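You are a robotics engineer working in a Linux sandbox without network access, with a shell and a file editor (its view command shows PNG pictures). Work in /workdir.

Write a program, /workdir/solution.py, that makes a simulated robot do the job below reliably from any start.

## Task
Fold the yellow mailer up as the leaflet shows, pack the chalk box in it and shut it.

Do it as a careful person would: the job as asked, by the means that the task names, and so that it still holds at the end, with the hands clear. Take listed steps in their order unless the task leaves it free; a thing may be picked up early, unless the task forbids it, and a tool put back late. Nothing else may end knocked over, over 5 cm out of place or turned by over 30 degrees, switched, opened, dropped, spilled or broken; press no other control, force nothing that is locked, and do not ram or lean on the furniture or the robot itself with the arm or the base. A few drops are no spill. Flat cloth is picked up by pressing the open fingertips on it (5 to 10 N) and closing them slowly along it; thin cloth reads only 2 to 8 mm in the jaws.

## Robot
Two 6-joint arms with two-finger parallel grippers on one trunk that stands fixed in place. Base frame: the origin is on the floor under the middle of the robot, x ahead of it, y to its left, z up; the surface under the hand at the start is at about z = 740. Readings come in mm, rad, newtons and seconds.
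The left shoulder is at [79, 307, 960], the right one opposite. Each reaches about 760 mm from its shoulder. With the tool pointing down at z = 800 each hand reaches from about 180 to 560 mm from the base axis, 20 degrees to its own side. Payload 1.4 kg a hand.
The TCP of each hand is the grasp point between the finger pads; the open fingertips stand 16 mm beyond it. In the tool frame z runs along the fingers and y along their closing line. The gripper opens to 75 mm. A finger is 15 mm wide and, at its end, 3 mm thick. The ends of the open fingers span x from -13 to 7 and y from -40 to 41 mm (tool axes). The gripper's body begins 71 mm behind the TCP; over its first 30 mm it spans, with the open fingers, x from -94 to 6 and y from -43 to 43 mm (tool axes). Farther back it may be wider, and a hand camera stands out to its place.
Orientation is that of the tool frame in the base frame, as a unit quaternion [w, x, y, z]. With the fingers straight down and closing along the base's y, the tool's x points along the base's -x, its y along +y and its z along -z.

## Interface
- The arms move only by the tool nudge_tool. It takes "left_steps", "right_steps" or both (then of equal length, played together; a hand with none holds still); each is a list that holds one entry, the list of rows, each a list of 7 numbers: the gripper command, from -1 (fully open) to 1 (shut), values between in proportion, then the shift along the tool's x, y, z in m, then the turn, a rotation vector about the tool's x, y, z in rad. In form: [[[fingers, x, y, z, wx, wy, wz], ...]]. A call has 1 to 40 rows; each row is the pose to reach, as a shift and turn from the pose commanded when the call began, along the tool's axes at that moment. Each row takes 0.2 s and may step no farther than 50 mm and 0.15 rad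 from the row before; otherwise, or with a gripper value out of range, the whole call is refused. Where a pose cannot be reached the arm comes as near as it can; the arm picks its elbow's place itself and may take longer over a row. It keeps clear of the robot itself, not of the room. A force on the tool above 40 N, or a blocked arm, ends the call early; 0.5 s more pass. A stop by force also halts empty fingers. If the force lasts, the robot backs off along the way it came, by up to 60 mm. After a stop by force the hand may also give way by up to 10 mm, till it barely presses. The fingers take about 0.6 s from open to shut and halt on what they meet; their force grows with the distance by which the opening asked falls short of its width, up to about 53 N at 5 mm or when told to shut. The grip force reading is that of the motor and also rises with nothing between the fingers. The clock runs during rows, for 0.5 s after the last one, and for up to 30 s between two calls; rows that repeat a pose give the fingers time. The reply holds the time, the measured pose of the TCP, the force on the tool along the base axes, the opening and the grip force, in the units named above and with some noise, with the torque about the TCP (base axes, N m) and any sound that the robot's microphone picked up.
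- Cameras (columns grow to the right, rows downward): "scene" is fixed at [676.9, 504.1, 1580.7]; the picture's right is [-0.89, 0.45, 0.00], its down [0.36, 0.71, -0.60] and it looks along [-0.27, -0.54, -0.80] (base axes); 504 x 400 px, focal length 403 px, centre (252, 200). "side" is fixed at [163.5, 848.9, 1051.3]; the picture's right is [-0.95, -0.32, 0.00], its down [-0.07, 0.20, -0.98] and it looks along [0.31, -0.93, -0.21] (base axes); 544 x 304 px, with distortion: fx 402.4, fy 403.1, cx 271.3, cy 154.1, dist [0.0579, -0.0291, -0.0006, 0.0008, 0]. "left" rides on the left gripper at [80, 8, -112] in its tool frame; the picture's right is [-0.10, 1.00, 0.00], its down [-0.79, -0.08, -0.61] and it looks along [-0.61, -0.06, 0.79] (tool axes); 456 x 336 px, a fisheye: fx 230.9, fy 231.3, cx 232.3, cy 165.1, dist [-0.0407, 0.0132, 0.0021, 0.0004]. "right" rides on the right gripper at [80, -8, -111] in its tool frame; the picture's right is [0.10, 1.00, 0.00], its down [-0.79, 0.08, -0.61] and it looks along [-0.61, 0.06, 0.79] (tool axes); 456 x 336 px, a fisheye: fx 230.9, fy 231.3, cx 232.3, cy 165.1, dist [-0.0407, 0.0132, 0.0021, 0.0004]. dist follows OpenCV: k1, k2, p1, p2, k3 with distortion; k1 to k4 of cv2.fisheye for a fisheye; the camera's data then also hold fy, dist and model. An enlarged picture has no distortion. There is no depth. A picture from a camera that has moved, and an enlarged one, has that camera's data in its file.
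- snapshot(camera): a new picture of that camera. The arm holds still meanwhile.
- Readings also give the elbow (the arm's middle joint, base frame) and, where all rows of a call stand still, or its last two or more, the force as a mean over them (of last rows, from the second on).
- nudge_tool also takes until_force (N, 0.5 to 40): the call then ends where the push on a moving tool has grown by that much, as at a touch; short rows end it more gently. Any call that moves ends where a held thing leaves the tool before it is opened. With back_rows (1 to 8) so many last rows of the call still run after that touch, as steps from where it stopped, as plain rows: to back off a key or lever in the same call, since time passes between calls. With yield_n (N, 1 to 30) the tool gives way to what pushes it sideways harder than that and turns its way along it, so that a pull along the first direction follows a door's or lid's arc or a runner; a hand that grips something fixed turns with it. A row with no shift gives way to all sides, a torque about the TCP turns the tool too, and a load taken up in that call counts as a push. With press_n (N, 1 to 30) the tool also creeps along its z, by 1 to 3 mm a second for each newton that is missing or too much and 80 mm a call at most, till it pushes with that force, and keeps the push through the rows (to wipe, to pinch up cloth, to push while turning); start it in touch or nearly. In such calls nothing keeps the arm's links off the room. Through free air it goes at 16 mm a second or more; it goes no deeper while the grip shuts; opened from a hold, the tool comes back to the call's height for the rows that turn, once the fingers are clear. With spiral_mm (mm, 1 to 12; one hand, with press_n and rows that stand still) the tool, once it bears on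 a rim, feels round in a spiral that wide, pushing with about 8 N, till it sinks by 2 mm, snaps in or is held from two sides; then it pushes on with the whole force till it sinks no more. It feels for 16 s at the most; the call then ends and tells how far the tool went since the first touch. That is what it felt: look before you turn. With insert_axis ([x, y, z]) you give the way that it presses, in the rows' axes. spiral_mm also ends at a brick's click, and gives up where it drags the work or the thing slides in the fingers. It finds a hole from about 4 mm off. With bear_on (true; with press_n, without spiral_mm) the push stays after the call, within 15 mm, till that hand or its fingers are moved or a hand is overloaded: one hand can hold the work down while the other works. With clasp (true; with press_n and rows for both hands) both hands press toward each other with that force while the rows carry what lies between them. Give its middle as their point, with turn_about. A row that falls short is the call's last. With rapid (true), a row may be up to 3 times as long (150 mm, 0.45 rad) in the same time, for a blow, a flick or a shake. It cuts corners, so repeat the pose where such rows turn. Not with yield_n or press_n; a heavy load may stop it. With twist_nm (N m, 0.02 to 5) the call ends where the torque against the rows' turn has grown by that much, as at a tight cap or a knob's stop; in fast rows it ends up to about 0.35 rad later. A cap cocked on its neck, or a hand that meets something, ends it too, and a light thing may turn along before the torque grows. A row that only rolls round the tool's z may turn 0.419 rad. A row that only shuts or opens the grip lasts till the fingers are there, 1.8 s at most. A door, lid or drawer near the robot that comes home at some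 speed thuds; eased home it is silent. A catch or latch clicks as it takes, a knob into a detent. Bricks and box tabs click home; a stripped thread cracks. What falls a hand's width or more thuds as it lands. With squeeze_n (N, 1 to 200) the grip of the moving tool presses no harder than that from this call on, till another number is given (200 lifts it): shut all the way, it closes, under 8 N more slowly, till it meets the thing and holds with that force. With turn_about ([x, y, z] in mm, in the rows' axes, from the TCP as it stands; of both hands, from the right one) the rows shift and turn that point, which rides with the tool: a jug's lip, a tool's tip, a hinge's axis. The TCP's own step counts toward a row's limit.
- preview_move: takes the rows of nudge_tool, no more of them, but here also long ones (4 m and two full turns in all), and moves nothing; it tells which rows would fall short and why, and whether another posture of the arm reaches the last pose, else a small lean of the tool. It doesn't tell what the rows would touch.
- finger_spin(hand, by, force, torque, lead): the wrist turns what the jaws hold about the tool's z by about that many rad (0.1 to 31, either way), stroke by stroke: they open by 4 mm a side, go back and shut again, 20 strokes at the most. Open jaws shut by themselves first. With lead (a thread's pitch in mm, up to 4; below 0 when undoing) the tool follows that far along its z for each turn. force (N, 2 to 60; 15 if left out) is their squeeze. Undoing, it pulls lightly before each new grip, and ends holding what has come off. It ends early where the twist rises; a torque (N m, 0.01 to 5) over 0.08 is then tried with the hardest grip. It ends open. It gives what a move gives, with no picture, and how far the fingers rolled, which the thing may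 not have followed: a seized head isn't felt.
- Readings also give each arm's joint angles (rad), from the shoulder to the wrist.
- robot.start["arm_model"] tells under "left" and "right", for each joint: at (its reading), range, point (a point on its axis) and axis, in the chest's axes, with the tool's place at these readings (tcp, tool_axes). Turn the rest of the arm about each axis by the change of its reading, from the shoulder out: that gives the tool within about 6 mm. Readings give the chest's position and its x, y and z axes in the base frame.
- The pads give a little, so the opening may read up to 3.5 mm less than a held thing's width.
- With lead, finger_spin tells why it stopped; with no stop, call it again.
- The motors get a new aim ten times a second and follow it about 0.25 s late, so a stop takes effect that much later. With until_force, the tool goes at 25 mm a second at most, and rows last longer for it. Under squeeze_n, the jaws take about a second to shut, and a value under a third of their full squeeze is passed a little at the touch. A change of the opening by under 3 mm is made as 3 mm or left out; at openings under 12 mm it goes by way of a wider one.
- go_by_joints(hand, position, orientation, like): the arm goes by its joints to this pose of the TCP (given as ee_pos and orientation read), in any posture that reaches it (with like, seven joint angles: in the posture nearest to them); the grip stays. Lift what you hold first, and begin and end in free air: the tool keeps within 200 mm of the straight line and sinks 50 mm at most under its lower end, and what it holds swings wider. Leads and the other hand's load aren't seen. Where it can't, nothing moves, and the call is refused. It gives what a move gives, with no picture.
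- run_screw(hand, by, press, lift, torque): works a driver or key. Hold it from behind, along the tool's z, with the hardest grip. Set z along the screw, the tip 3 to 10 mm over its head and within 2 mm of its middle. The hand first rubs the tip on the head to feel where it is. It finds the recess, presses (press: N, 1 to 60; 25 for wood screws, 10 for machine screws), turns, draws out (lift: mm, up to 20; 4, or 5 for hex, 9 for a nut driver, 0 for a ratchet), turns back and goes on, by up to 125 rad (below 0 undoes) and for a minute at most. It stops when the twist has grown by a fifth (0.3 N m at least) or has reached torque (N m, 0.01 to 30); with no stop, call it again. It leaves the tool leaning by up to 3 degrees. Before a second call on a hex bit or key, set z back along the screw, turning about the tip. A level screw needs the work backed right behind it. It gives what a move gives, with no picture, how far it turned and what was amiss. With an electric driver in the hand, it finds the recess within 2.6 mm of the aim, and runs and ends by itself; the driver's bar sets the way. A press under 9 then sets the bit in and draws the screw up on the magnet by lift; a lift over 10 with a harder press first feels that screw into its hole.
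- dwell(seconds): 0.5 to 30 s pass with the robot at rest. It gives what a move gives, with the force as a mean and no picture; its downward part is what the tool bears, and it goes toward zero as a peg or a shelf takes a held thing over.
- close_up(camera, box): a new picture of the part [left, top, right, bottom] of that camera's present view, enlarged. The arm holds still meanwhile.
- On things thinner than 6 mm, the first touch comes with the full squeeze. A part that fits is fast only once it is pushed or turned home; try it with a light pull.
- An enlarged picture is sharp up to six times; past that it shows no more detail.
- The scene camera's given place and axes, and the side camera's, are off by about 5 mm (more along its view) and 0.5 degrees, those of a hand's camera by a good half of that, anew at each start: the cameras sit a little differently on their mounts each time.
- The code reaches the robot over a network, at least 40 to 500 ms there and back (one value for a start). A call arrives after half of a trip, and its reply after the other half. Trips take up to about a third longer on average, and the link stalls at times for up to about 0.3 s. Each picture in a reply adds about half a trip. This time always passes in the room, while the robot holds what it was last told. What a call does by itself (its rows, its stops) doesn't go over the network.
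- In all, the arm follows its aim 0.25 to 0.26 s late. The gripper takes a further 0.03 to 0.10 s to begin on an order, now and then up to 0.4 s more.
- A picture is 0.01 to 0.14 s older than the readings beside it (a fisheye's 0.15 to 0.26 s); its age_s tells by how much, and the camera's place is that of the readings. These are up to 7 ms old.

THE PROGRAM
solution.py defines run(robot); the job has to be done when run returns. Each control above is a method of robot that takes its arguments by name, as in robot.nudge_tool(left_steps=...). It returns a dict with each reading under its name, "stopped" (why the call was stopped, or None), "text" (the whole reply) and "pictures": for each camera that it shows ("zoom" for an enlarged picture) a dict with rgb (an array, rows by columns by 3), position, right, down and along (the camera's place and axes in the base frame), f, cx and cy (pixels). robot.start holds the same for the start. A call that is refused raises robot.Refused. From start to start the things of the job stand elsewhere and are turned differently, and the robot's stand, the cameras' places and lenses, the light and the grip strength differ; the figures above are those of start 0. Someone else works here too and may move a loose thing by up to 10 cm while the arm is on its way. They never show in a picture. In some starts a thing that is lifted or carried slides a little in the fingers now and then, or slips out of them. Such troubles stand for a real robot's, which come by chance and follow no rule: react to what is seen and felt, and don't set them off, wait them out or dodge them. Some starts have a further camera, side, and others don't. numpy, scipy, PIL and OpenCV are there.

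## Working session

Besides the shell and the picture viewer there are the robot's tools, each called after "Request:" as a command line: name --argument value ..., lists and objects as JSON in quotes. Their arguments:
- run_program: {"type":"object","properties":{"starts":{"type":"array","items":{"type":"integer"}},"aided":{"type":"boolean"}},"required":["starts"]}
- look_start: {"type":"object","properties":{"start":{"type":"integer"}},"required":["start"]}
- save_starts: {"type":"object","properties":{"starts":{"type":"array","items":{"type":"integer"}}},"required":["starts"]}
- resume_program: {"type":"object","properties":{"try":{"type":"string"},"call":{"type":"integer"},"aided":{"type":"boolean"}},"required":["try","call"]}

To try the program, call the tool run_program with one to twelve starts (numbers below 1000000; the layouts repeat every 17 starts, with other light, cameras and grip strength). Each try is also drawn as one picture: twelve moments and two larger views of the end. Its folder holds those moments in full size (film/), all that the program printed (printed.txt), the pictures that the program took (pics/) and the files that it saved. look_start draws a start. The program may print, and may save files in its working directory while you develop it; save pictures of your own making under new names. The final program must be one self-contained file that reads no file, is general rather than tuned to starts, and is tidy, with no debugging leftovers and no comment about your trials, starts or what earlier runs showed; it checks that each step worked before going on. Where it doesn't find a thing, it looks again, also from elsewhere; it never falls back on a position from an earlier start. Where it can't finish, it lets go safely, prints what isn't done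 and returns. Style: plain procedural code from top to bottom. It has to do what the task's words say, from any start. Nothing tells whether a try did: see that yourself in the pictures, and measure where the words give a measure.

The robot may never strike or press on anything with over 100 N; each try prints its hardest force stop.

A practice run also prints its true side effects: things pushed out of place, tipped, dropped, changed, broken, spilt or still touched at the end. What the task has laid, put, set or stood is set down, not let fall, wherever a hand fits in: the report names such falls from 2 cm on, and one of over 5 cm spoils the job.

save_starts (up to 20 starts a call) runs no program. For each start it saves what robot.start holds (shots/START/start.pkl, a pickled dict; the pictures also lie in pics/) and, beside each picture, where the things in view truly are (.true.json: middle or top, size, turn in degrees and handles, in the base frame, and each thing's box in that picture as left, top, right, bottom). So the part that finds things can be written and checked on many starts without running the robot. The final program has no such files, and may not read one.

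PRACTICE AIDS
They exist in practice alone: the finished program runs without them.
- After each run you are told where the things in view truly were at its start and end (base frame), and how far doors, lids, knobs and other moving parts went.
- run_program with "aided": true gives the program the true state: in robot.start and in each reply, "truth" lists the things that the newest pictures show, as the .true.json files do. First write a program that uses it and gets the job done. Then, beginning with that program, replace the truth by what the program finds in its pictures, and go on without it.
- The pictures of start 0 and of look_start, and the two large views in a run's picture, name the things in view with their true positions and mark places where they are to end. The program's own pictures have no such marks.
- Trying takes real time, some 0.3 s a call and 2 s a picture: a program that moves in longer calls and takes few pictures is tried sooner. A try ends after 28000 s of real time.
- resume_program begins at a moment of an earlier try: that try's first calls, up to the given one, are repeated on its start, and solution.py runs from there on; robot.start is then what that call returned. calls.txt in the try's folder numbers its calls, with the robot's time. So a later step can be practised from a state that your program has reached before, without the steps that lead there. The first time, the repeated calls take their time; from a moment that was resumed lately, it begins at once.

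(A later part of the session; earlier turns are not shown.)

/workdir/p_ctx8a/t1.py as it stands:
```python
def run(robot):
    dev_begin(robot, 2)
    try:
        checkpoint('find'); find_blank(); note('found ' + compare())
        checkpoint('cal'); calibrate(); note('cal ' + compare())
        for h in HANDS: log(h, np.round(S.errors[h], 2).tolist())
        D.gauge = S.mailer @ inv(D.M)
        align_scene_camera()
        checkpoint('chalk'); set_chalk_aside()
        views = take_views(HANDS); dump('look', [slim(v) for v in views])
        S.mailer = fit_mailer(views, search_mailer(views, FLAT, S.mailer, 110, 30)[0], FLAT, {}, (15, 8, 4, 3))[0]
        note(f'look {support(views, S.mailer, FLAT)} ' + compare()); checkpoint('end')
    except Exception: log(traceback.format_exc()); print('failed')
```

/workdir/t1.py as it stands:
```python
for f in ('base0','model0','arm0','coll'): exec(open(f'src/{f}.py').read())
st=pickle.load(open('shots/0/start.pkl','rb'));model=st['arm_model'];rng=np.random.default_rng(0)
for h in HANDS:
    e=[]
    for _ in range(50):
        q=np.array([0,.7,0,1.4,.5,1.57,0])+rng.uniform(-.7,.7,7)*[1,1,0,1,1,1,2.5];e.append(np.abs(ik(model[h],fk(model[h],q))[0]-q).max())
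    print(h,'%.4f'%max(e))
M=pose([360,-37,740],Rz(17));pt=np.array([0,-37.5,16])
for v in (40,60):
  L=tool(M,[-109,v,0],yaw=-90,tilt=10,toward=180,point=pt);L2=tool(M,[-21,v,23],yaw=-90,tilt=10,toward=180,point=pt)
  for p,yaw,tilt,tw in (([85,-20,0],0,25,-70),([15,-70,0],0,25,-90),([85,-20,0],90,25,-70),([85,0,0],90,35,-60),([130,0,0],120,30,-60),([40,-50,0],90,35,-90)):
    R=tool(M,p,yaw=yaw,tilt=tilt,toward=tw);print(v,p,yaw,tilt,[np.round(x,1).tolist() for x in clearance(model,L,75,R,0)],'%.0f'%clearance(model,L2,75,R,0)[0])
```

View /tmp/a.png

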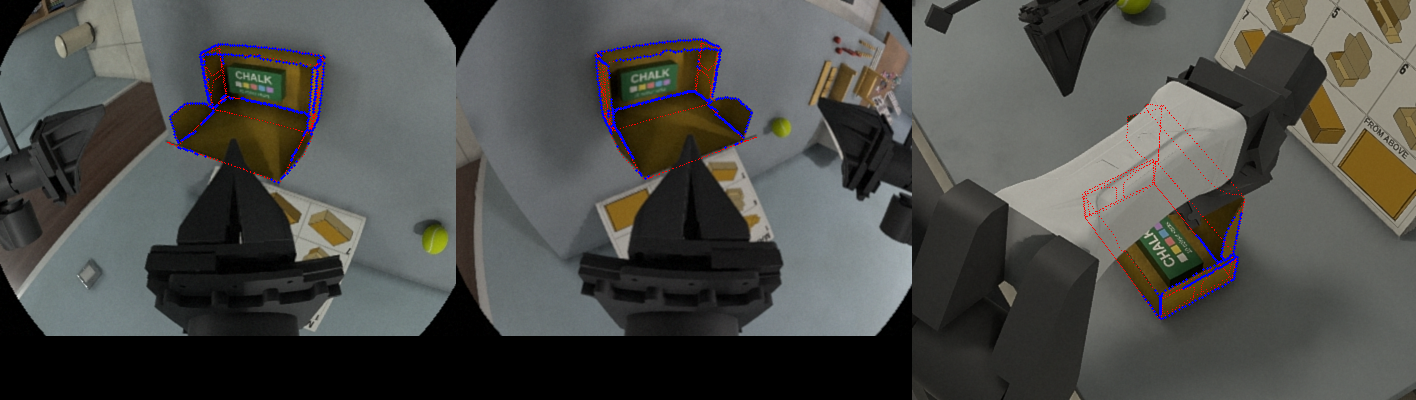

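```bash
cd /workdir; wc -l p/*.py; cat mk.sh; cat p/t1.py
```

```text
  128 p/01_geom.py
  362 p/02_arm.py
  116 p/03_model.py
  203 p/04_vision.py
  110 p/05_calib.py
  113 p/06_look.py
   71 p/07_chalk.py
  158 p/08_blank.py
  275 p/09_walls.py
  203 p/10_lid.py
   84 p/99_run.py
  112 p/dev.py
    1 p/t1.py
 1936 total
cd /workdir; cat p/[0-9]*.py p/dev.py > lib2.py; cat lib2.py p/${1:-t1}.py > solution.py; python3 -c "import ast;ast.parse(open('solution.py').read())"; date
def run(robot): dev_run(robot, 1, None, True, '062_start7/cp0587', 'crease_flap')
```

```bash
cd /workdir; cat p/10_lid.py p/99_run.py
```

```text
# ---------------------------------------------------------------- packing

def chalk_is_packed():
    """Whether the last look showed enough green inside the walls."""
    inside = place(S.mailer, np.mgrid[-44:45:4, -76:77:4, 20:21].T[0])
    shares = [(sample(view.green, project(view, inside)[0]) > 0).mean() for view in S.views]
    note(f'green {np.round(100 * np.array(shares))}')  #dev
    return np.median(shares) > 0.1


def pack_chalk(h='right'):
    if chalk_is_packed():
        return
    bring_box(BOX_SPOT, 25, 8)
    park(OTHER[h])
    goal = S.mailer @ pose([0, -16, CARD], rz(90))
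    chalk, grip = pick_up_chalk(h, goal, (32, 40))

    def over_floor(z, along=0, ahead=0):
        """Tilted a little, so that the hand stays off the lid."""
        return goal @ pose([along, ahead, z]) @ about(np.array([0, 26, 0]), rx(-13)) @ grip

    along, ahead, _ = place(inv(goal), chalk[:3, 3])
    lane = min(along, -174)
    move({h: [shifted(chalk, z=12) @ grip, over_floor(10, lane, ahead), over_floor(10, lane, 14)]}, carrying=True)
    need(abs(opening(h) - CHALK[1]) < 7, 'the chalk box slipped')
    S.chalk = goal @ pose([lane, 14, 0])
    move({h: [over_floor(62, -150, 14), over_floor(62, 0, 8), over_floor(30, 0, 2)]}, carrying=True, hold=0)
    move({h: over_floor(-1)}, step=10, carrying=True)
    peek('set', h)  #dev
    move(grips={h: 61}, hold=2, squeeze_n=200)
    move({h: [over_floor(30, -8, 2), over_floor(90, -30, 8)]}, hold=0)
    S.chalk = goal
    look()
    need(chalk_is_packed(), 'the chalk box is not in the mailer')


# ---------------------------------------------------------------- the lid's wings

def sideways(lean):
    """Tool axes, in the lid's frame, for fingers that come from the left and close across the card."""
    return np.array([[-sind(lean), cosd(lean), 0], [0, 0, -1], [-cosd(lean), -sind(lean), 0]]).T


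def wing_grip(h, angle, back=0):
    frame = frame_of(h + ' wing', **{h + ' wing': angle})
    return mirrored(h, frame, pose([170, 110, CARD / 2], sideways(68)) @ pose([0, 0, -16 - back]))


def crease_wings():
    """Pinch both wings and turn one after the other, while the other one holds the lid."""
    if min(S.angles[h + ' wing'] for h in HANDS) < 45:
        bring_box(LID_SPOT, 12, 5)
        now = {h: S.angles[h + ' wing'] for h in HANDS}
        travel({h: wing_grip(h, now[h], 60) for h in HANDS}, dict.fromkeys(HANDS, 40))
        S.bending = ['lid', 'left wing', 'right wing']
        move({h: wing_grip(h, now[h]) for h in HANDS})
        move(grips=dict.fromkeys(HANDS, 0), hold=2)
        need(min(map(opening, HANDS)) > 0.6, 'a wing is not in the fingers')
        for left, right, pause in ((116, 20, 4), (50, 20, 0), (50, 116, 4), (62, 62, 0)):
            goal = {'left': left, 'right': right}
            shares = steps(0, 1, 8 / max(abs(goal[h] - now[h]) for h in HANDS))
            move({h: [wing_grip(h, now[h] + t * (goal[h] - now[h])) for t in shares] for h in HANDS},
                 step=10, turn=0.149, hold=0)
            now = goal
            if pause:
                wait(pause)
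                peek('wing', *HANDS)  #dev
        move(grips=dict.fromkeys(HANDS, 30), hold=2)
        move({h: wing_grip(h, 62, 70) for h in HANDS}, hold=0)
        S.angles.update({'left wing': 62, 'right wing': 62})
        look()
    need(min(S.angles[h + ' wing'] for h in HANDS) >= 45, 'the wings are not creased')


def flap_grip(h, angle, back=0):
    frame = frame_of('flap', flap=angle, lid=S.angles['lid'] - np.interp(angle, [30, 80], [0, 8]))
    return mirrored(h, frame, pose([238, 0, CARD / 2], sideways(0) @ ry(-4)) @ pose([0, 0, -16 - back]))


def crease_flap(h='right'):
    """Bend the flap half way only: its spring is what will hold the lid shut."""
    start = S.angles['flap']
    if start < 42:
        def turned(angle):
            crease = place(frame_of('flap'), [217.6, 0, 0])
            return loaded(h, flap_grip(h, angle), -min(9, (angle - start) / 4) * UP, crease)

        park(OTHER[h])
        travel({h: flap_grip(h, start, 45)}, {h: 40})
        S.bending = ['lid', 'flap']
        move({h: flap_grip(h, start)})
        move(grips={h: 0}, hold=2)
        need(opening(h) > 0.6, 'the flap is not in the fingers')
        move({h: [turned(angle) for angle in steps(start, 98, 8)]}, step=10, turn=0.149)
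        wait(3)
        peek('flap', h)  #dev
        move({h: [turned(angle) for angle in steps(98, 65, 8)] + [flap_grip(h, 55)]}, step=10, turn=0.149, hold=0)
        move(grips={h: 30}, hold=2)
        move({h: flap_grip(h, 55, 60)}, hold=0)
        S.angles['flap'] = 52
        look()
    need(S.angles['flap'] >= 42, 'the flap is not creased')


def flatten_wings():
    """Push the wings over with one finger each and squeeze them flat on the lid; they spring back to square."""
    def astride(out, before, width, force=0):
        poses = {}
        for h in HANDS:
            T = mirrored(h, frame_of('lid'), pose([162, 87.4 + out, before - width / 2], sideways(76)) @ pose(-TIP))
            poses[h] = loaded(h, T, -SIDE[h] * force * S.mailer[:3, 1])
        return poses

    def go_through(places, **options):
        poses = [astride(*where) for where in places]
        widths = [where[2] for where in places]
        move({h: [both[h] for both in poses] for h in HANDS}, dict.fromkeys(HANDS, widths), **options)

    if min(S.angles[h + ' wing'] for h in HANDS) < 87:
        travel(astride(70, 28, 44), dict.fromkeys(HANDS, 44))
        S.bending = ['lid', 'left wing', 'right wing']
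        go_through([(24, 27, 44)], step=15)
        go_through([(29 * cosd(angle) + 2, 29 * sind(angle), 44, force)
                    for angle, force in ((75, 0.5), (90, 2), (105, 3), (120, 3.5), (130, 4))], step=8)
        go_through([(-26, 27, 32, 3), (-29, 17, 22, 2), (-30, 8, 13)], step=4)
        move(grips=dict.fromkeys(HANDS, 0), hold=2)
        peek('flat', *HANDS)  #dev
        go_through([(-28, 24, 34), (-10, 36, 46), (60, 36, 46)], step=10, hold=0)
        S.angles.update({'left wing': 95, 'right wing': 95})
        look()
    need(min(S.angles[h + ' wing'] for h in HANDS) >= 87, 'the wings are not square to the lid')


# ---------------------------------------------------------------- shutting

def on_card(h, name, point, **angles):
    """A point of a panel at these angles, in the mailer's frame as aim() takes it."""
    return place(inv(S.mailer) @ frame_of(name, **angles), point)


def lower_lid(h='right'):
    """Bear on the lid's edge with the straight side of the fingers, so that it stays half down."""
    def rail(lid, up=0):
        return aim(h, S.mailer, on_card(h, 'lid', [217.6, 0, -1], lid=lid) + up * UP, 0, 0, 64, np.array([5.5, 0, -6]))

    start = S.angles['lid']
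    if start < 30:
        park(OTHER[h])
        travel({h: rail(start, 50)}, {h: 0})
        S.bending = ['lid', 'flap']
        move({h: rail(start, 8)})
        move({h: [loaded(h, rail(lid), -2 * UP) for lid in steps(start, 70, 5)]}, step=8)
        wait(6)
        peek('lowered', h)  #dev
        move({h: [rail(lid) for lid in steps(70, 30, 8)] + [rail(30, 40)]}, step=12, hold=0)
        S.angles['lid'] = 40
        look()
    need(S.angles['lid'] >= 30, 'the lid has not come down')


def tuck_flap(h='right'):
    """Straddle the lid's edge and steer the flap in behind the front wall, with the other hand as a fence behind
    the box; then press the lid home."""
    other, backward = OTHER[h], S.mailer[:3, 0]
    lid, flap = S.angles['lid'], S.angles['flap']

    def guide(lid, flap, off=0):
        p = on_card(h, 'flap', [243.6, 8, -off], lid=lid, flap=flap)
        return aim(h, S.mailer, p, -90, 16, max(0, lid - 59), fingertip(-26))

    def fence(x, y=0, z=44):
        return aim(other, S.mailer, [x, y, z], 0, 65, -4, np.array([5.5, 0, 16]))

    def stage(to_lid, to_flap):
        force = frame_of('flap', lid=to_lid, flap=to_flap)[:3, 2] * 0.04 * max(0, to_flap - max(flap, 0.5 * to_flap - 6))
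        return {h: (guide(to_lid, to_flap), force - UP), other: (fence(57), -backward * (force @ backward))}

    def on_lid(lid, force=0, off=0):
        T = aim(h, S.mailer, on_card(h, 'lid', [160, 8, -off], lid=lid), -90, 16, 14, fingertip(36))
        return loaded(h, T, -force * UP, place(T, fingertip(36 * SIDE[h])))

    if lid < 86:
        travel({other: fence(70, 130, 55), h: shifted(guide(lid, flap, 8), z=45)}, {other: 0, h: 52})
        S.bending = ['lid', 'flap']
        move({other: fence(70, 60), h: guide(lid, flap, 8)})
        move({other: [fence(70), fence(60)]})
        way = [(lid + t * (55 - lid), flap + t * max(7, 57 - flap)) for t in (0.3, 0.65, 1)]
        way += [(58, 75), (58, 88), (58, 100), (58, 110), (60, 112), (66, 110), (70, 107), (75, 103)]
        trace([stage(*angles) for angles in way], limit=12)
        peek('guided', *HANDS)  #dev
        move({h: on_lid(77, 3), other: fence(58)}, {h: 72}, step=6)
        for angle, force in ((84, 4), (92, 6), (93, 12)):
            move({h: on_lid(angle, force)}, step=6)
        wait(10)
        peek('pressed', *HANDS)  #dev
        move({h: [on_lid(93), on_lid(93, off=110)], other: [fence(70), fence(70, 130, 55)]}, step=10)
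        S.angles.update(lid=90, flap=89)
        wait(10)
        look()
    need(S.angles['lid'] >= 86, 'the lid has not stayed shut')


# ---------------------------------------------------------------- the job

def begin(robot):
    S.robot, S.reading, S.arm_model = robot, robot.start, robot.start['arm_model']
    S.rest_chain = {h: chain(h, S.arm_model[h]['at']) for h in HANDS}
    S.errors, S.scene_error, S.surveys = dict.fromkeys(HANDS, USUAL_ERRORS), BASE, []
    S.aim, S.grip = {h: read_pose(h) for h in HANDS}, {h: opening(h) for h in HANDS}
    S.adrift, S.clicks = set(), 0
    S.mailer, S.angles, S.bending, S.chalk = on_table(370, 100, 0), dict(FLAT), (), None
    S.far = 595  # the table is free up to here, and as far as the blank reaches at first
    S.scene = make_view('scene', robot.start['pictures']['scene'])


def let_go():
    """Come free of whatever the hands touch or hold."""
    low = [h for h in HANDS if clearance(hand(h), obstacles(), opening(h)) < 30]
    move({h: hand(h) for h in HANDS}, hold=0)
    pinching = {h: min(75, opening(h) + 25) for h in HANDS if opening(h) > S.grip[h] + 0.6}
    if pinching:
        move(grips=pinching, hold=2, squeeze_n=200)
    if low:
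        withdraw(*low)


def insist(step, *args):
    """Do a step; after a setback let go, look at everything again and try anew."""
    if not checkpoint(step, *args):  #dev
        return  #dev
    for S.setbacks in range(4):
        try:
            return step(*args)
        except (Setback, S.robot.Refused) as trouble:
            note(f'SETBACK {trouble}', *HANDS)  #dev
            with suppress(Setback, S.robot.Refused):
                let_go()
                look()
            need(S.setbacks < 3, str(trouble))


def get_bearings():
    S.angles = dict(FLAT)
    find_blank()
    calibrate()
    align_scene_camera()
    S.first_spot = on_table(np.clip(S.mailer[0, 3] - 30, 310, 345), 35, 4)
    set_gauge()  #dev


def prepare_blank():
    """Bring the blank before the robot, and learn the arms' errors there as well."""
    S.angles = dict(FLAT)
    bring_blank(S.first_spot)
    calibrate()
    set_gauge()  #dev


def run(robot):
    begin(robot)
    try:
        insist(get_bearings)
        insist(set_chalk_aside)
        insist(prepare_blank)
        for h in HANDS:
            insist(raise_side_edge, h)
        insist(raise_front_edge)
        insist(raise_flap_edge)
        insist(fold_front_wall)
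        insist(fold_back_wall)
        for h in HANDS:
            insist(fold_ears, h)
        for h in HANDS:
            insist(fold_side_wall, h)
            insist(press_tabs_home, h)
        insist(pack_chalk)
        insist(crease_wings)
        insist(crease_flap)
        insist(flatten_wings)
        insist(lower_lid)
        insist(tuck_flap)
        print('The chalk box is packed and the mailer is shut.')
    except Setback as trouble:
        print('The job is not done:', trouble)
    with suppress(Setback, robot.Refused):
        park(*HANDS)
```

```bash
cd /workdir; cat p/01_geom.py p/02_arm.py
```

```text
"""Fold the mailer, pack the chalk box in it and shut it.

Lengths are in mm and angles in degrees; poses are 4 x 4 matrices in the base frame.
The mailer's frame sits in the middle of its floor: x toward the lid, y to the left, z up.
Card springs back, so every crease is bent well past the angle at which it is to stay.
"""
import re
from contextlib import suppress
from types import SimpleNamespace

import cv2
import numpy as np
from scipy.optimize import least_squares
from scipy.spatial import cKDTree
from scipy.spatial.transform import Rotation

TABLE = 740.0
HANDS = ('left', 'right')
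SIDE = {'left': 1, 'right': -1}
OTHER = {'left': 'right', 'right': 'left'}
UP = np.array([0.0, 0.0, 1.0])
BASE = np.eye(4)

S = SimpleNamespace()  # what is known at present about the robot, the mailer and the chalk box


class Setback(Exception):
    """A step did not go as it should."""


def need(ok, trouble):
    if not ok:
        raise Setback(trouble)


# ---------------------------------------------------------------- geometry

def cosd(a):
    return np.cos(np.radians(a))


def sind(a):
    return np.sin(np.radians(a))


def unit(v):
    v = np.asarray(v, float)
    return v / np.maximum(np.linalg.norm(v, axis=-1, keepdims=True), 1e-9)


def polar(radius, angle):
    """A point of the upright x-z plane."""
    return np.array([radius * cosd(angle), 0, radius * sind(angle)])


def steps(start, end, size):
    """Even steps of at most this size after start, up to end."""
    return np.linspace(start, end, max(1, int(np.ceil(abs(end - start) / size - 1e-6))) + 1)[1:]


def rotv(vector):
    return cv2.Rodrigues(np.asarray(vector, float))[0]


def rotvec(R):
    return Rotation.from_matrix(R).as_rotvec()


def rot(axis, angle):
    return rotv(unit(axis) * np.radians(angle))


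def rx(angle):
    return rot([1, 0, 0], angle)


def ry(angle):
    return rot([0, 1, 0], angle)


def rz(angle):
    return rot([0, 0, 1], angle)


def pose(p=(0, 0, 0), R=np.eye(3)):
    T = np.eye(4)
    T[:3, :3], T[:3, 3] = R, p
    return T


def inv(T):
    return pose(-T[:3, :3].T @ T[:3, 3], T[:3, :3].T)


def place(T, points):
    return np.asarray(points, float) @ T[:3, :3].T + T[:3, 3]


def about(point, R):
    return pose(point - R @ point, R)


def shifted(T, x=0, y=0, z=0):
    return pose([x, y, z]) @ T


def mix(A, B, t):
    return pose(A[:3, 3] + t * (B[:3, 3] - A[:3, 3]), A[:3, :3] @ rotv(t * rotvec(A[:3, :3].T @ B[:3, :3])))


def gap(A, B):
    """Distance (mm) and turn (rad) between two poses."""
    return np.linalg.norm(A[:3, 3] - B[:3, 3]), np.linalg.norm(rotvec(A[:3, :3].T @ B[:3, :3]))


def on_table(x, y, heading):
    return pose([x, y, TABLE], rz(heading))


def heading_of(T):
    return np.degrees(np.arctan2(T[1, 0], T[0, 0]))


def from_axes(p, axes):
    U, _, Vt = np.linalg.svd(np.array(axes).T)
    return pose(p, U @ Vt)


# ---------------------------------------------------------------- the arms

JOINTS = [0, 1, 3, 4, 5, 6]  # the readings that belong to real joints
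CHEST = np.array([0.0, 0.0, 960.0])
STIFFNESS = np.array([80, 80, 80, 10, 10, 10.0])  # of the motors, N m / rad
SAG = np.array([0, 0.05, 0.09, 0.5, 0.7, 0])  # of the gears, which the readings miss, degrees / N m
FRICTION = np.array([0.5, 0.7, 0.7, 0.35, 0.12, 0.1])  # N m
MASSES = (1.47, 0.98, 0.47, 0.4, 0.65)  # of the links, kg
# An arm's errors: joint offsets, camera shift and turn, sag, shoulder shift and turn.
USUAL_ERRORS = np.r_[0, 0, 0, 1.5, 0, 0, np.zeros(6), SAG, 7, 0, -2, 0, -0.6, 0]
ERROR_SPREAD = np.r_[[0.8] * 3, [2.5] * 3, [3] * 3, [0.3] * 3, 0.01, 0.04, 0.06, 0.25, 0.4, 0.3, 8, 4, 4, [0.5] * 3]

DOWN = np.diag([-1.0, 1.0, -1.0])
TIP = np.array([0, 0, 16.0])
HOME = {h: pose([300, 330 * SIDE[h], 980], DOWN) for h in HANDS}


def fingertip(y):
    return np.array([0, y, 16.0])


def shoulder(h):
    return np.array([79, 307 * SIDE[h], 960.0])


def chain(h, q):
    """The tool's pose, and each joint's axis and a point on it."""
    model, T, axes, points = S.arm_model[h], np.eye(4), [], []
    for i in JOINTS:
        axis, point = unit(model['axis'][i]), model['point'][i] + CHEST
        axes.append(T[:3, :3] @ axis)
        points.append(place(T, point))
        T = T @ about(point, rotv(axis * (q[i] - model['at'][i])))
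    return T @ from_axes(model['tcp'] + CHEST, model['tool_axes']), np.array(axes), np.array(points)


def fk(h, q):
    return chain(h, q)[0]


def angle_about(axis, a, b):
    a, b = a - axis * (a @ axis), b - axis * (b @ axis)
    return np.arctan2(axis @ np.cross(a, b), a @ b)


def ik(h, T):
    """The joint angles for a pose, and how far (rad) they stay from their limits: below 0 it is out of reach."""
    model = S.arm_model[h]
    rest, axes, points = S.rest_chain[h]
    wrist = points[5] + axes[5] * ((points[4] - points[5]) @ axes[5])
    across, motion = axes[1], T @ inv(rest)
    swivel = angle_about(axes[0], np.cross(across, UP), place(motion, wrist) - points[0])
    motion = about(points[0], rotv(-swivel * axes[0])) @ motion
    pointing = motion[:3, :3] @ axes[5]
    level = np.cross(across, axes[4])
    level *= np.sign(level @ axes[5])
    sideways = pointing @ across
    yaw = angle_about(axes[4], axes[5], across * sideways + level * np.sqrt(max(0, 1 - sideways ** 2)))
    pitch = angle_about(across, level, pointing)
    roll = rotvec((rotv(across * pitch) @ rotv(axes[4] * yaw)).T @ motion[:3, :3]) @ axes[5]
    spans = [place(motion, wrist) - rotv(across * pitch) @ (wrist - points[3]) - points[1],
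             points[2] - points[1], points[3] - points[2]]
    reach, upper, fore = (v - across * (v @ across) for v in spans)
    cosine = (reach @ reach - upper @ upper - fore @ fore) / (2 * np.linalg.norm(upper) * np.linalg.norm(fore))
    bend = angle_about(across, upper, fore)
    elbow = np.sign(bend) * np.arccos(np.clip(cosine, -1, 1)) - bend
    lift = angle_about(across, upper + rotv(across * elbow) @ fore, reach)
    q = np.array(model['at'], float)
    q[JOINTS] += [swivel, lift, elbow, pitch - lift - elbow, yaw, roll]
    q[6] = (q[6] + np.pi) % (2 * np.pi) - np.pi
    low, high = np.array(model['range'])[JOINTS].T
    return q, -abs(cosine) if abs(cosine) > 1 else np.minimum(q[JOINTS] - low, high - q[JOINTS]).min()


def joint_torques(h, q, force, moment):
    """What a force (N) and moment (N m) at the TCP come to in each joint."""
    T, axes, points = chain(h, q)
    return np.cross(axes, T[:3, 3] - points) @ force / 1000 + axes @ moment


def weight_torques(h, q):
    T, axes, points = chain(h, q)
    centres = [*(points[1:5] + points[2:6]) / 2, place(T, [-40, 0, -85])]
    torques = np.zeros(6)
    for k, (centre, mass) in enumerate(zip(centres, MASSES), 2):
        torques[:k] -= 9.81 * mass / 1000 * np.cross(axes[:k], centre - points[:k])[:, 2]
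    return torques


def bent(h, q, by, errors):
    """The true pose of the tool where the motors read q and the joints are off by these degrees."""
    q = np.array(q, float)
    q[JOINTS] += np.radians(by)
    return about(shoulder(h) - 40 * UP, rotv(np.radians(errors[21:]))) @ pose(errors[18:21]) @ fk(h, q)


def correction(h, q, load=0):
    """What turns the pose that is read into the true one."""
    errors = S.errors[h]
    return bent(h, q, errors[:6] + errors[12:18] * weight_torques(h, q) + SAG * load, errors) @ inv(fk(h, q))


def read_pose(h):
    w, x, y, z = S.reading[h + '_orientation']
    return pose(S.reading[h + '_ee_pos'], Rotation.from_quat([x, y, z, w]).as_matrix())


def hand(h):
    """Where the hand truly is."""
    q = S.reading[h + '_joint angles']
    torques = joint_torques(h, q, S.reading[h + '_ft_force'], S.reading[h + '_torque'])
    return correction(h, q, torques - np.clip(torques, -FRICTION, FRICTION)) @ read_pose(h)


def opening(h):
    return S.reading[h + '_opening']


def as_read(h, T):
    """The pose to command for the hand to be truly at T."""
    asked = T
    for _ in range(2):
        asked = inv(correction(h, ik(h, asked)[0])) @ T
    return asked


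def slack(h, T):
    return ik(h, as_read(h, T))[1]


def loaded(h, T, force, at=None, moment=(0, 0, 0)):
    """The pose to aim at so that the soft arm, standing at T, pushes with this force (at the fingertips)."""
    at = place(T, TIP) if at is None else at
    q = ik(h, as_read(h, T))[0]
    torques = joint_torques(h, q, force, np.cross(at - T[:3, 3], force) / 1000 + moment)
    beyond = q.copy()
    beyond[JOINTS] += torques * (1 / STIFFNESS + np.radians(SAG))
    return fk(h, beyond) @ inv(fk(h, q)) @ T


def aim(h, frame, p, yaw=0, out=0, near=0, point=TIP):
    """The pose that puts a point of the tool at p, leaning outward and toward the front.

    It is written for the left hand and mirrored for the right one.
    """
    R = rx(-out) @ ry(-near) @ rz(yaw) @ DOWN
    return mirrored(h, frame, pose(p - R @ point, R))


def mirrored(h, frame, T):
    flip = np.diag([1, SIDE[h], 1, 1.0])
    return frame @ flip @ T @ flip


def leaning(frame, p, yaw=0, lean=0, toward=0, point=TIP):
    """The pose that puts a point of the tool at p, leaning toward a heading of the frame."""
    R = rot([-sind(toward), cosd(toward), 0], lean) @ rz(yaw) @ DOWN
    return frame @ pose(p - R @ point, R)


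def aloft(h, T, height):
    """A pose over T's fingertips: upright, or leaning toward the shoulder as far as the wrist needs."""
    p = np.r_[place(T, TIP)[:2], TABLE + height]
    upright = rotv(unit(np.cross(T[:3, 2], -UP)) * np.arccos(np.clip(-T[2, 2], -1, 1))) @ T[:3, :3]
    for lean in range(0, 60, 8):
        R = rot(np.cross(UP, shoulder(h) - p), lean) @ upright
        if ik(h, pose(p - R @ TIP, R))[1] > 0.2:
            break
    return pose(p - R @ TIP, R)


def block(xs, ys, zs):
    return np.stack(np.meshgrid(*(np.linspace(*span, 4) for span in (xs, ys, zs))), -1).reshape(-1, 3)


def hand_parts(width):
    """Convex pieces of a gripper in its tool frame: fingers, body, wrist and camera."""
    profile = ((16, -7, 4), (0, -21, 6), (-20, -39, 12), (-42, -73, 20), (-58, -98, 24))
    finger = np.array([(x, width / 2 + y, z) for z, far, thick in profile for x in (7, far) for y in (-1, thick)])
    half = max(45, width / 2 + 26)
    return [finger, finger * [1, -1, 1], block((-102, 8), (-half, half), (-86, -56)),
            block((-78, -10), (-34, 34), (-200, -84)), block((-10, 104), (-24, 24), (-137, -102))]


def room(T, width=0):
    """How far a hand at T stays from the robot's own platform and from the leaflet."""
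    x, y, z = place(T, np.vstack(hand_parts(width))).T
    platform = np.hypot(np.maximum(x - 180, 0), np.maximum(np.abs(z - 842) - 26, 0))
    return min(platform.min(), np.maximum(S.far + 0.3 * (z - TABLE) - x, -90 - y).min())


def obstacles(*standing):
    """Points all over the mailer and round the hands that stand still."""
    grown = [place(hand(h), part + 25 * unit(part - part.mean(0))) for h in standing for part in hand_parts(opening(h))]
    return cKDTree(np.vstack([card_points(), *grown]))


def clearance(T, things, width=0):
    """How far a hand at T stays from the table, these things and the rest of the room."""
    points = place(T, np.vstack(hand_parts(width)))
    return min(room(T, width), points[:, 2].min() - TABLE, things.query(points)[0].min())


def route(h, T, things):
    """Waypoints through free air to T, by even turns of the joints: directly, or else round about."""
    def detours(end):
        poses = [end @ pose([0, 0, -70]), shifted(end, z=90), aloft(h, end, 250)]
        return [[]] + [[q] for q, spare in (ik(h, as_read(h, P)) for P in poses) if spare > 0]

    start, ways = hand(h), []
    enough = min(35, clearance(start, things, S.grip[h]), clearance(T, things, S.grip[h])) - 4
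    for stations in sorted([first + last for first in detours(start) for last in detours(T)], key=len):
        joints = [ik(h, S.aim[h])[0], *stations, ik(h, as_read(h, T))[0]]
        between = [a + t * (b - a) for a, b in zip(joints, joints[1:])
                   for t in steps(0, 1, 1 / 3 / np.ceil(0.01 + 4 * np.abs(b - a).max()))]
        way = [correction(h, q) @ fk(h, q) for q in between[:-1]] + [T]
        ways.append((min(clearance(point, things, S.grip[h]) for point in way), way[2::3]))
        if ways[-1][0] > enough:
            break
    return max(ways, key=lambda way: way[0])[1]


# ---------------------------------------------------------------- moving

def rows_between(A, B, step, turn):
    distance, angle = gap(A, B)
    return int(max(distance / step, angle / turn)) + 1


def move(paths=None, grips=None, step=30, turn=0.13, hold=1, **options):
    """Take the hands through their poses together. Openings are one for the whole move, or one for each pose."""
    paths, grips = paths or {}, grips or {}
    poses, widths = {}, {}
    for h in {**paths, **grips}:
        path = paths.get(h, [])
        poses[h] = [S.aim[h]] + [as_read(h, T) for T in ([path] if isinstance(path, np.ndarray) else path)]
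        need(all(ik(h, T)[1] > -0.2 for T in poses[h][1:]), f'the {h} hand cannot reach its place')
        width = grips.get(h, S.grip[h])
        widths[h] = [S.grip[h], *width] if np.ndim(width) else [width]
    count = max(2, *map(len, poses.values()))
    for series in (*poses.values(), *widths.values()):
        series += [series[-1]] * (count - len(series))
    rows = {h: [] for h in poses}
    for i in range(1, count):
        n = max(rows_between(P[i - 1], P[i], step, turn) for P in poses.values())
        for h in rows:
            rows[h] += [(mix(*poses[h][i - 1:i + 1], k / n), np.interp(k, [0, n], widths[h][i - 1:i + 1]))
                        for k in range(1, n + 1)]
    play({h: rows[h] + rows[h][-1:] * hold for h in rows}, **options)


def play(rows, carrying=False, **options):
    """Send the rows. A crease that springs out of the fingers stops the robot; then the rest is sent again."""
    while any(rows.values()):
        lists = {}
        for h in rows:
            changes = [(inv(S.aim[h]) @ T, np.clip(1 - width / 37.5, -1, 1)) for T, width in rows[h][:40]]
            lists[h + '_steps'] = [[np.r_[grip, D[:3, 3] / 1000, rotvec(D[:3, :3])].tolist() for D, grip in changes]]
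        reply = S.robot.nudge_tool(**lists, **options)
        stopped = reply['stopped']
        row = re.search(r'row (\d+)', stopped or '')
        done = int(row[1]) if row else len(changes)
        for h in rows:
            S.aim[h], S.grip[h] = rows[h][done - 1]
        rows, wanted = {h: rows[h][done:] for h in rows}, dict(S.aim)
        take_reading(reply)
        if stopped:
            need('left the' in stopped and not carrying, 'the arm was stopped: ' + stopped)
            rest = max(map(len, rows.values()))
            n = max(rows_between(S.aim[h], wanted[h], 30, 0.13) for h in HANDS)
            rows = {h: [(mix(S.aim[h], wanted[h], k / n), S.grip[h]) for k in range(1, n + 1)]
                    + rows.get(h, [(wanted[h], S.grip[h])] * rest) for h in HANDS}


def take_reading(reply):
    S.reading = reply
    S.clicks += str(reply.get('heard', '')).count('click')
    for h in HANDS:
        notes = ' '.join(str(reply[key]) for key in reply if key.startswith(h + ' hand'))
        shortfalls = [float(mm) for mm in re.findall(r'short by ([\d.]+) mm', notes)]
        if reply['stopped'] or notes:
            S.adrift.add(h)
        if reply['stopped'] or max(shortfalls, default=0) > 25:
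            S.aim[h] = read_pose(h)


def wait(seconds):
    take_reading(S.robot.dwell(seconds=seconds))


def regain_aim(h):
    """After a stop the commanded pose is known only roughly; in free air it is set afresh."""
    x, y, z, w = Rotation.from_matrix(S.aim[h][:3, :3]).as_quat().tolist()
    with suppress(S.robot.Refused):
        take_reading(S.robot.go_by_joints(hand=h, position=S.aim[h][:3, 3].tolist(), orientation=[w, x, y, z],
                                          like=list(S.reading[h + '_joint angles'])))
        S.adrift.discard(h)


def travel(goals, grips=None, hold=0):
    """Go through free air; the fingers take their new opening on the way."""
    goals = {h: T for h, T in goals.items() if not np.allclose(as_read(h, T), S.aim[h], atol=0.01)}
    if goals or grips:
        things = obstacles(*set(HANDS) - set(goals))
        move({h: route(h, T, things) for h, T in goals.items()}, grips, step=45, turn=0.145, hold=hold, squeeze_n=200)
    for h in S.adrift & set(goals):
        regain_aim(h)


def park(*hands):
    travel({h: HOME[h] for h in hands})


def withdraw(*hands):
    """Take the load off, draw the fingers back along their own line and raise them."""
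    paths = {}
    for h in hands:
        T = shifted(hand(h), z=5)
        paths[h] = [T, shifted(T, z=10) @ pose([0, 0, -65])]
    move(paths, hold=0)


def settle(h, T, point=TIP, axes=(1, 1, 1), tolerance=0.8, tries=2):
    """Bring a point of the tool to its place at T; gives the shift that this took."""
    shift = np.zeros(3)
    for _ in range(tries):
        error = (place(T, point) - place(hand(h), point)) * axes
        if np.linalg.norm(error) < tolerance:
            break
        shift += error
        move({h: pose(shift) @ T})
    return pose(shift)


def trace(stages, fixes=None, limit=22):
    """Go through stages of {hand: (pose, force)}, making up after each for how far the soft arms fell short."""
    fixes = fixes or {h: np.zeros(6) for h in stages[0]}
    for stage in stages:
        aims = {h: loaded(h, T, force) for h, (T, force) in stage.items()}
        move({h: pose(fixes[h][:3]) @ about(place(T, TIP), rotv(fixes[h][3:])) @ T for h, T in aims.items()},
             step=9, turn=0.12, hold=0)
        for h, (T, _) in stage.items():
            now, fix = hand(h), fixes[h]
            fix += 0.7 * np.r_[place(T, TIP) - place(now, TIP), rotvec(T[:3, :3] @ now[:3, :3].T)]
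            fix[:3] *= limit / max(limit, np.linalg.norm(fix[:3]))
            fix[3:] *= limit / max(limit, 200 * np.linalg.norm(fix[3:]))
        note('trace', *stage, level=2)  #dev
    return fixes


def hold_down(h, T, force, width=0):
    """Press the lower fingertip down at T: lightly first, so that it does not skid."""
    lower = min((place(T, fingertip(y)) for y in (width / 2, -width / 2)), key=lambda tip: tip[2])
    travel({h: shifted(T, z=9) @ pose([0, 0, -70])}, {h: width})
    move({h: shifted(T, z=9)})
    shift = settle(h, shifted(T, z=9), tolerance=1.5, tries=1)
    move({h: shift @ loaded(h, T, -2 * UP, lower)}, step=6)
    need(gap(hand(h), T)[0] < 12, 'the fingertips did not get down')
    move({h: [shift @ loaded(h, T, -share * force * UP, lower) for share in (0.15, 0.3, 1)]}, step=12)
    note('hold', h)  #dev
```

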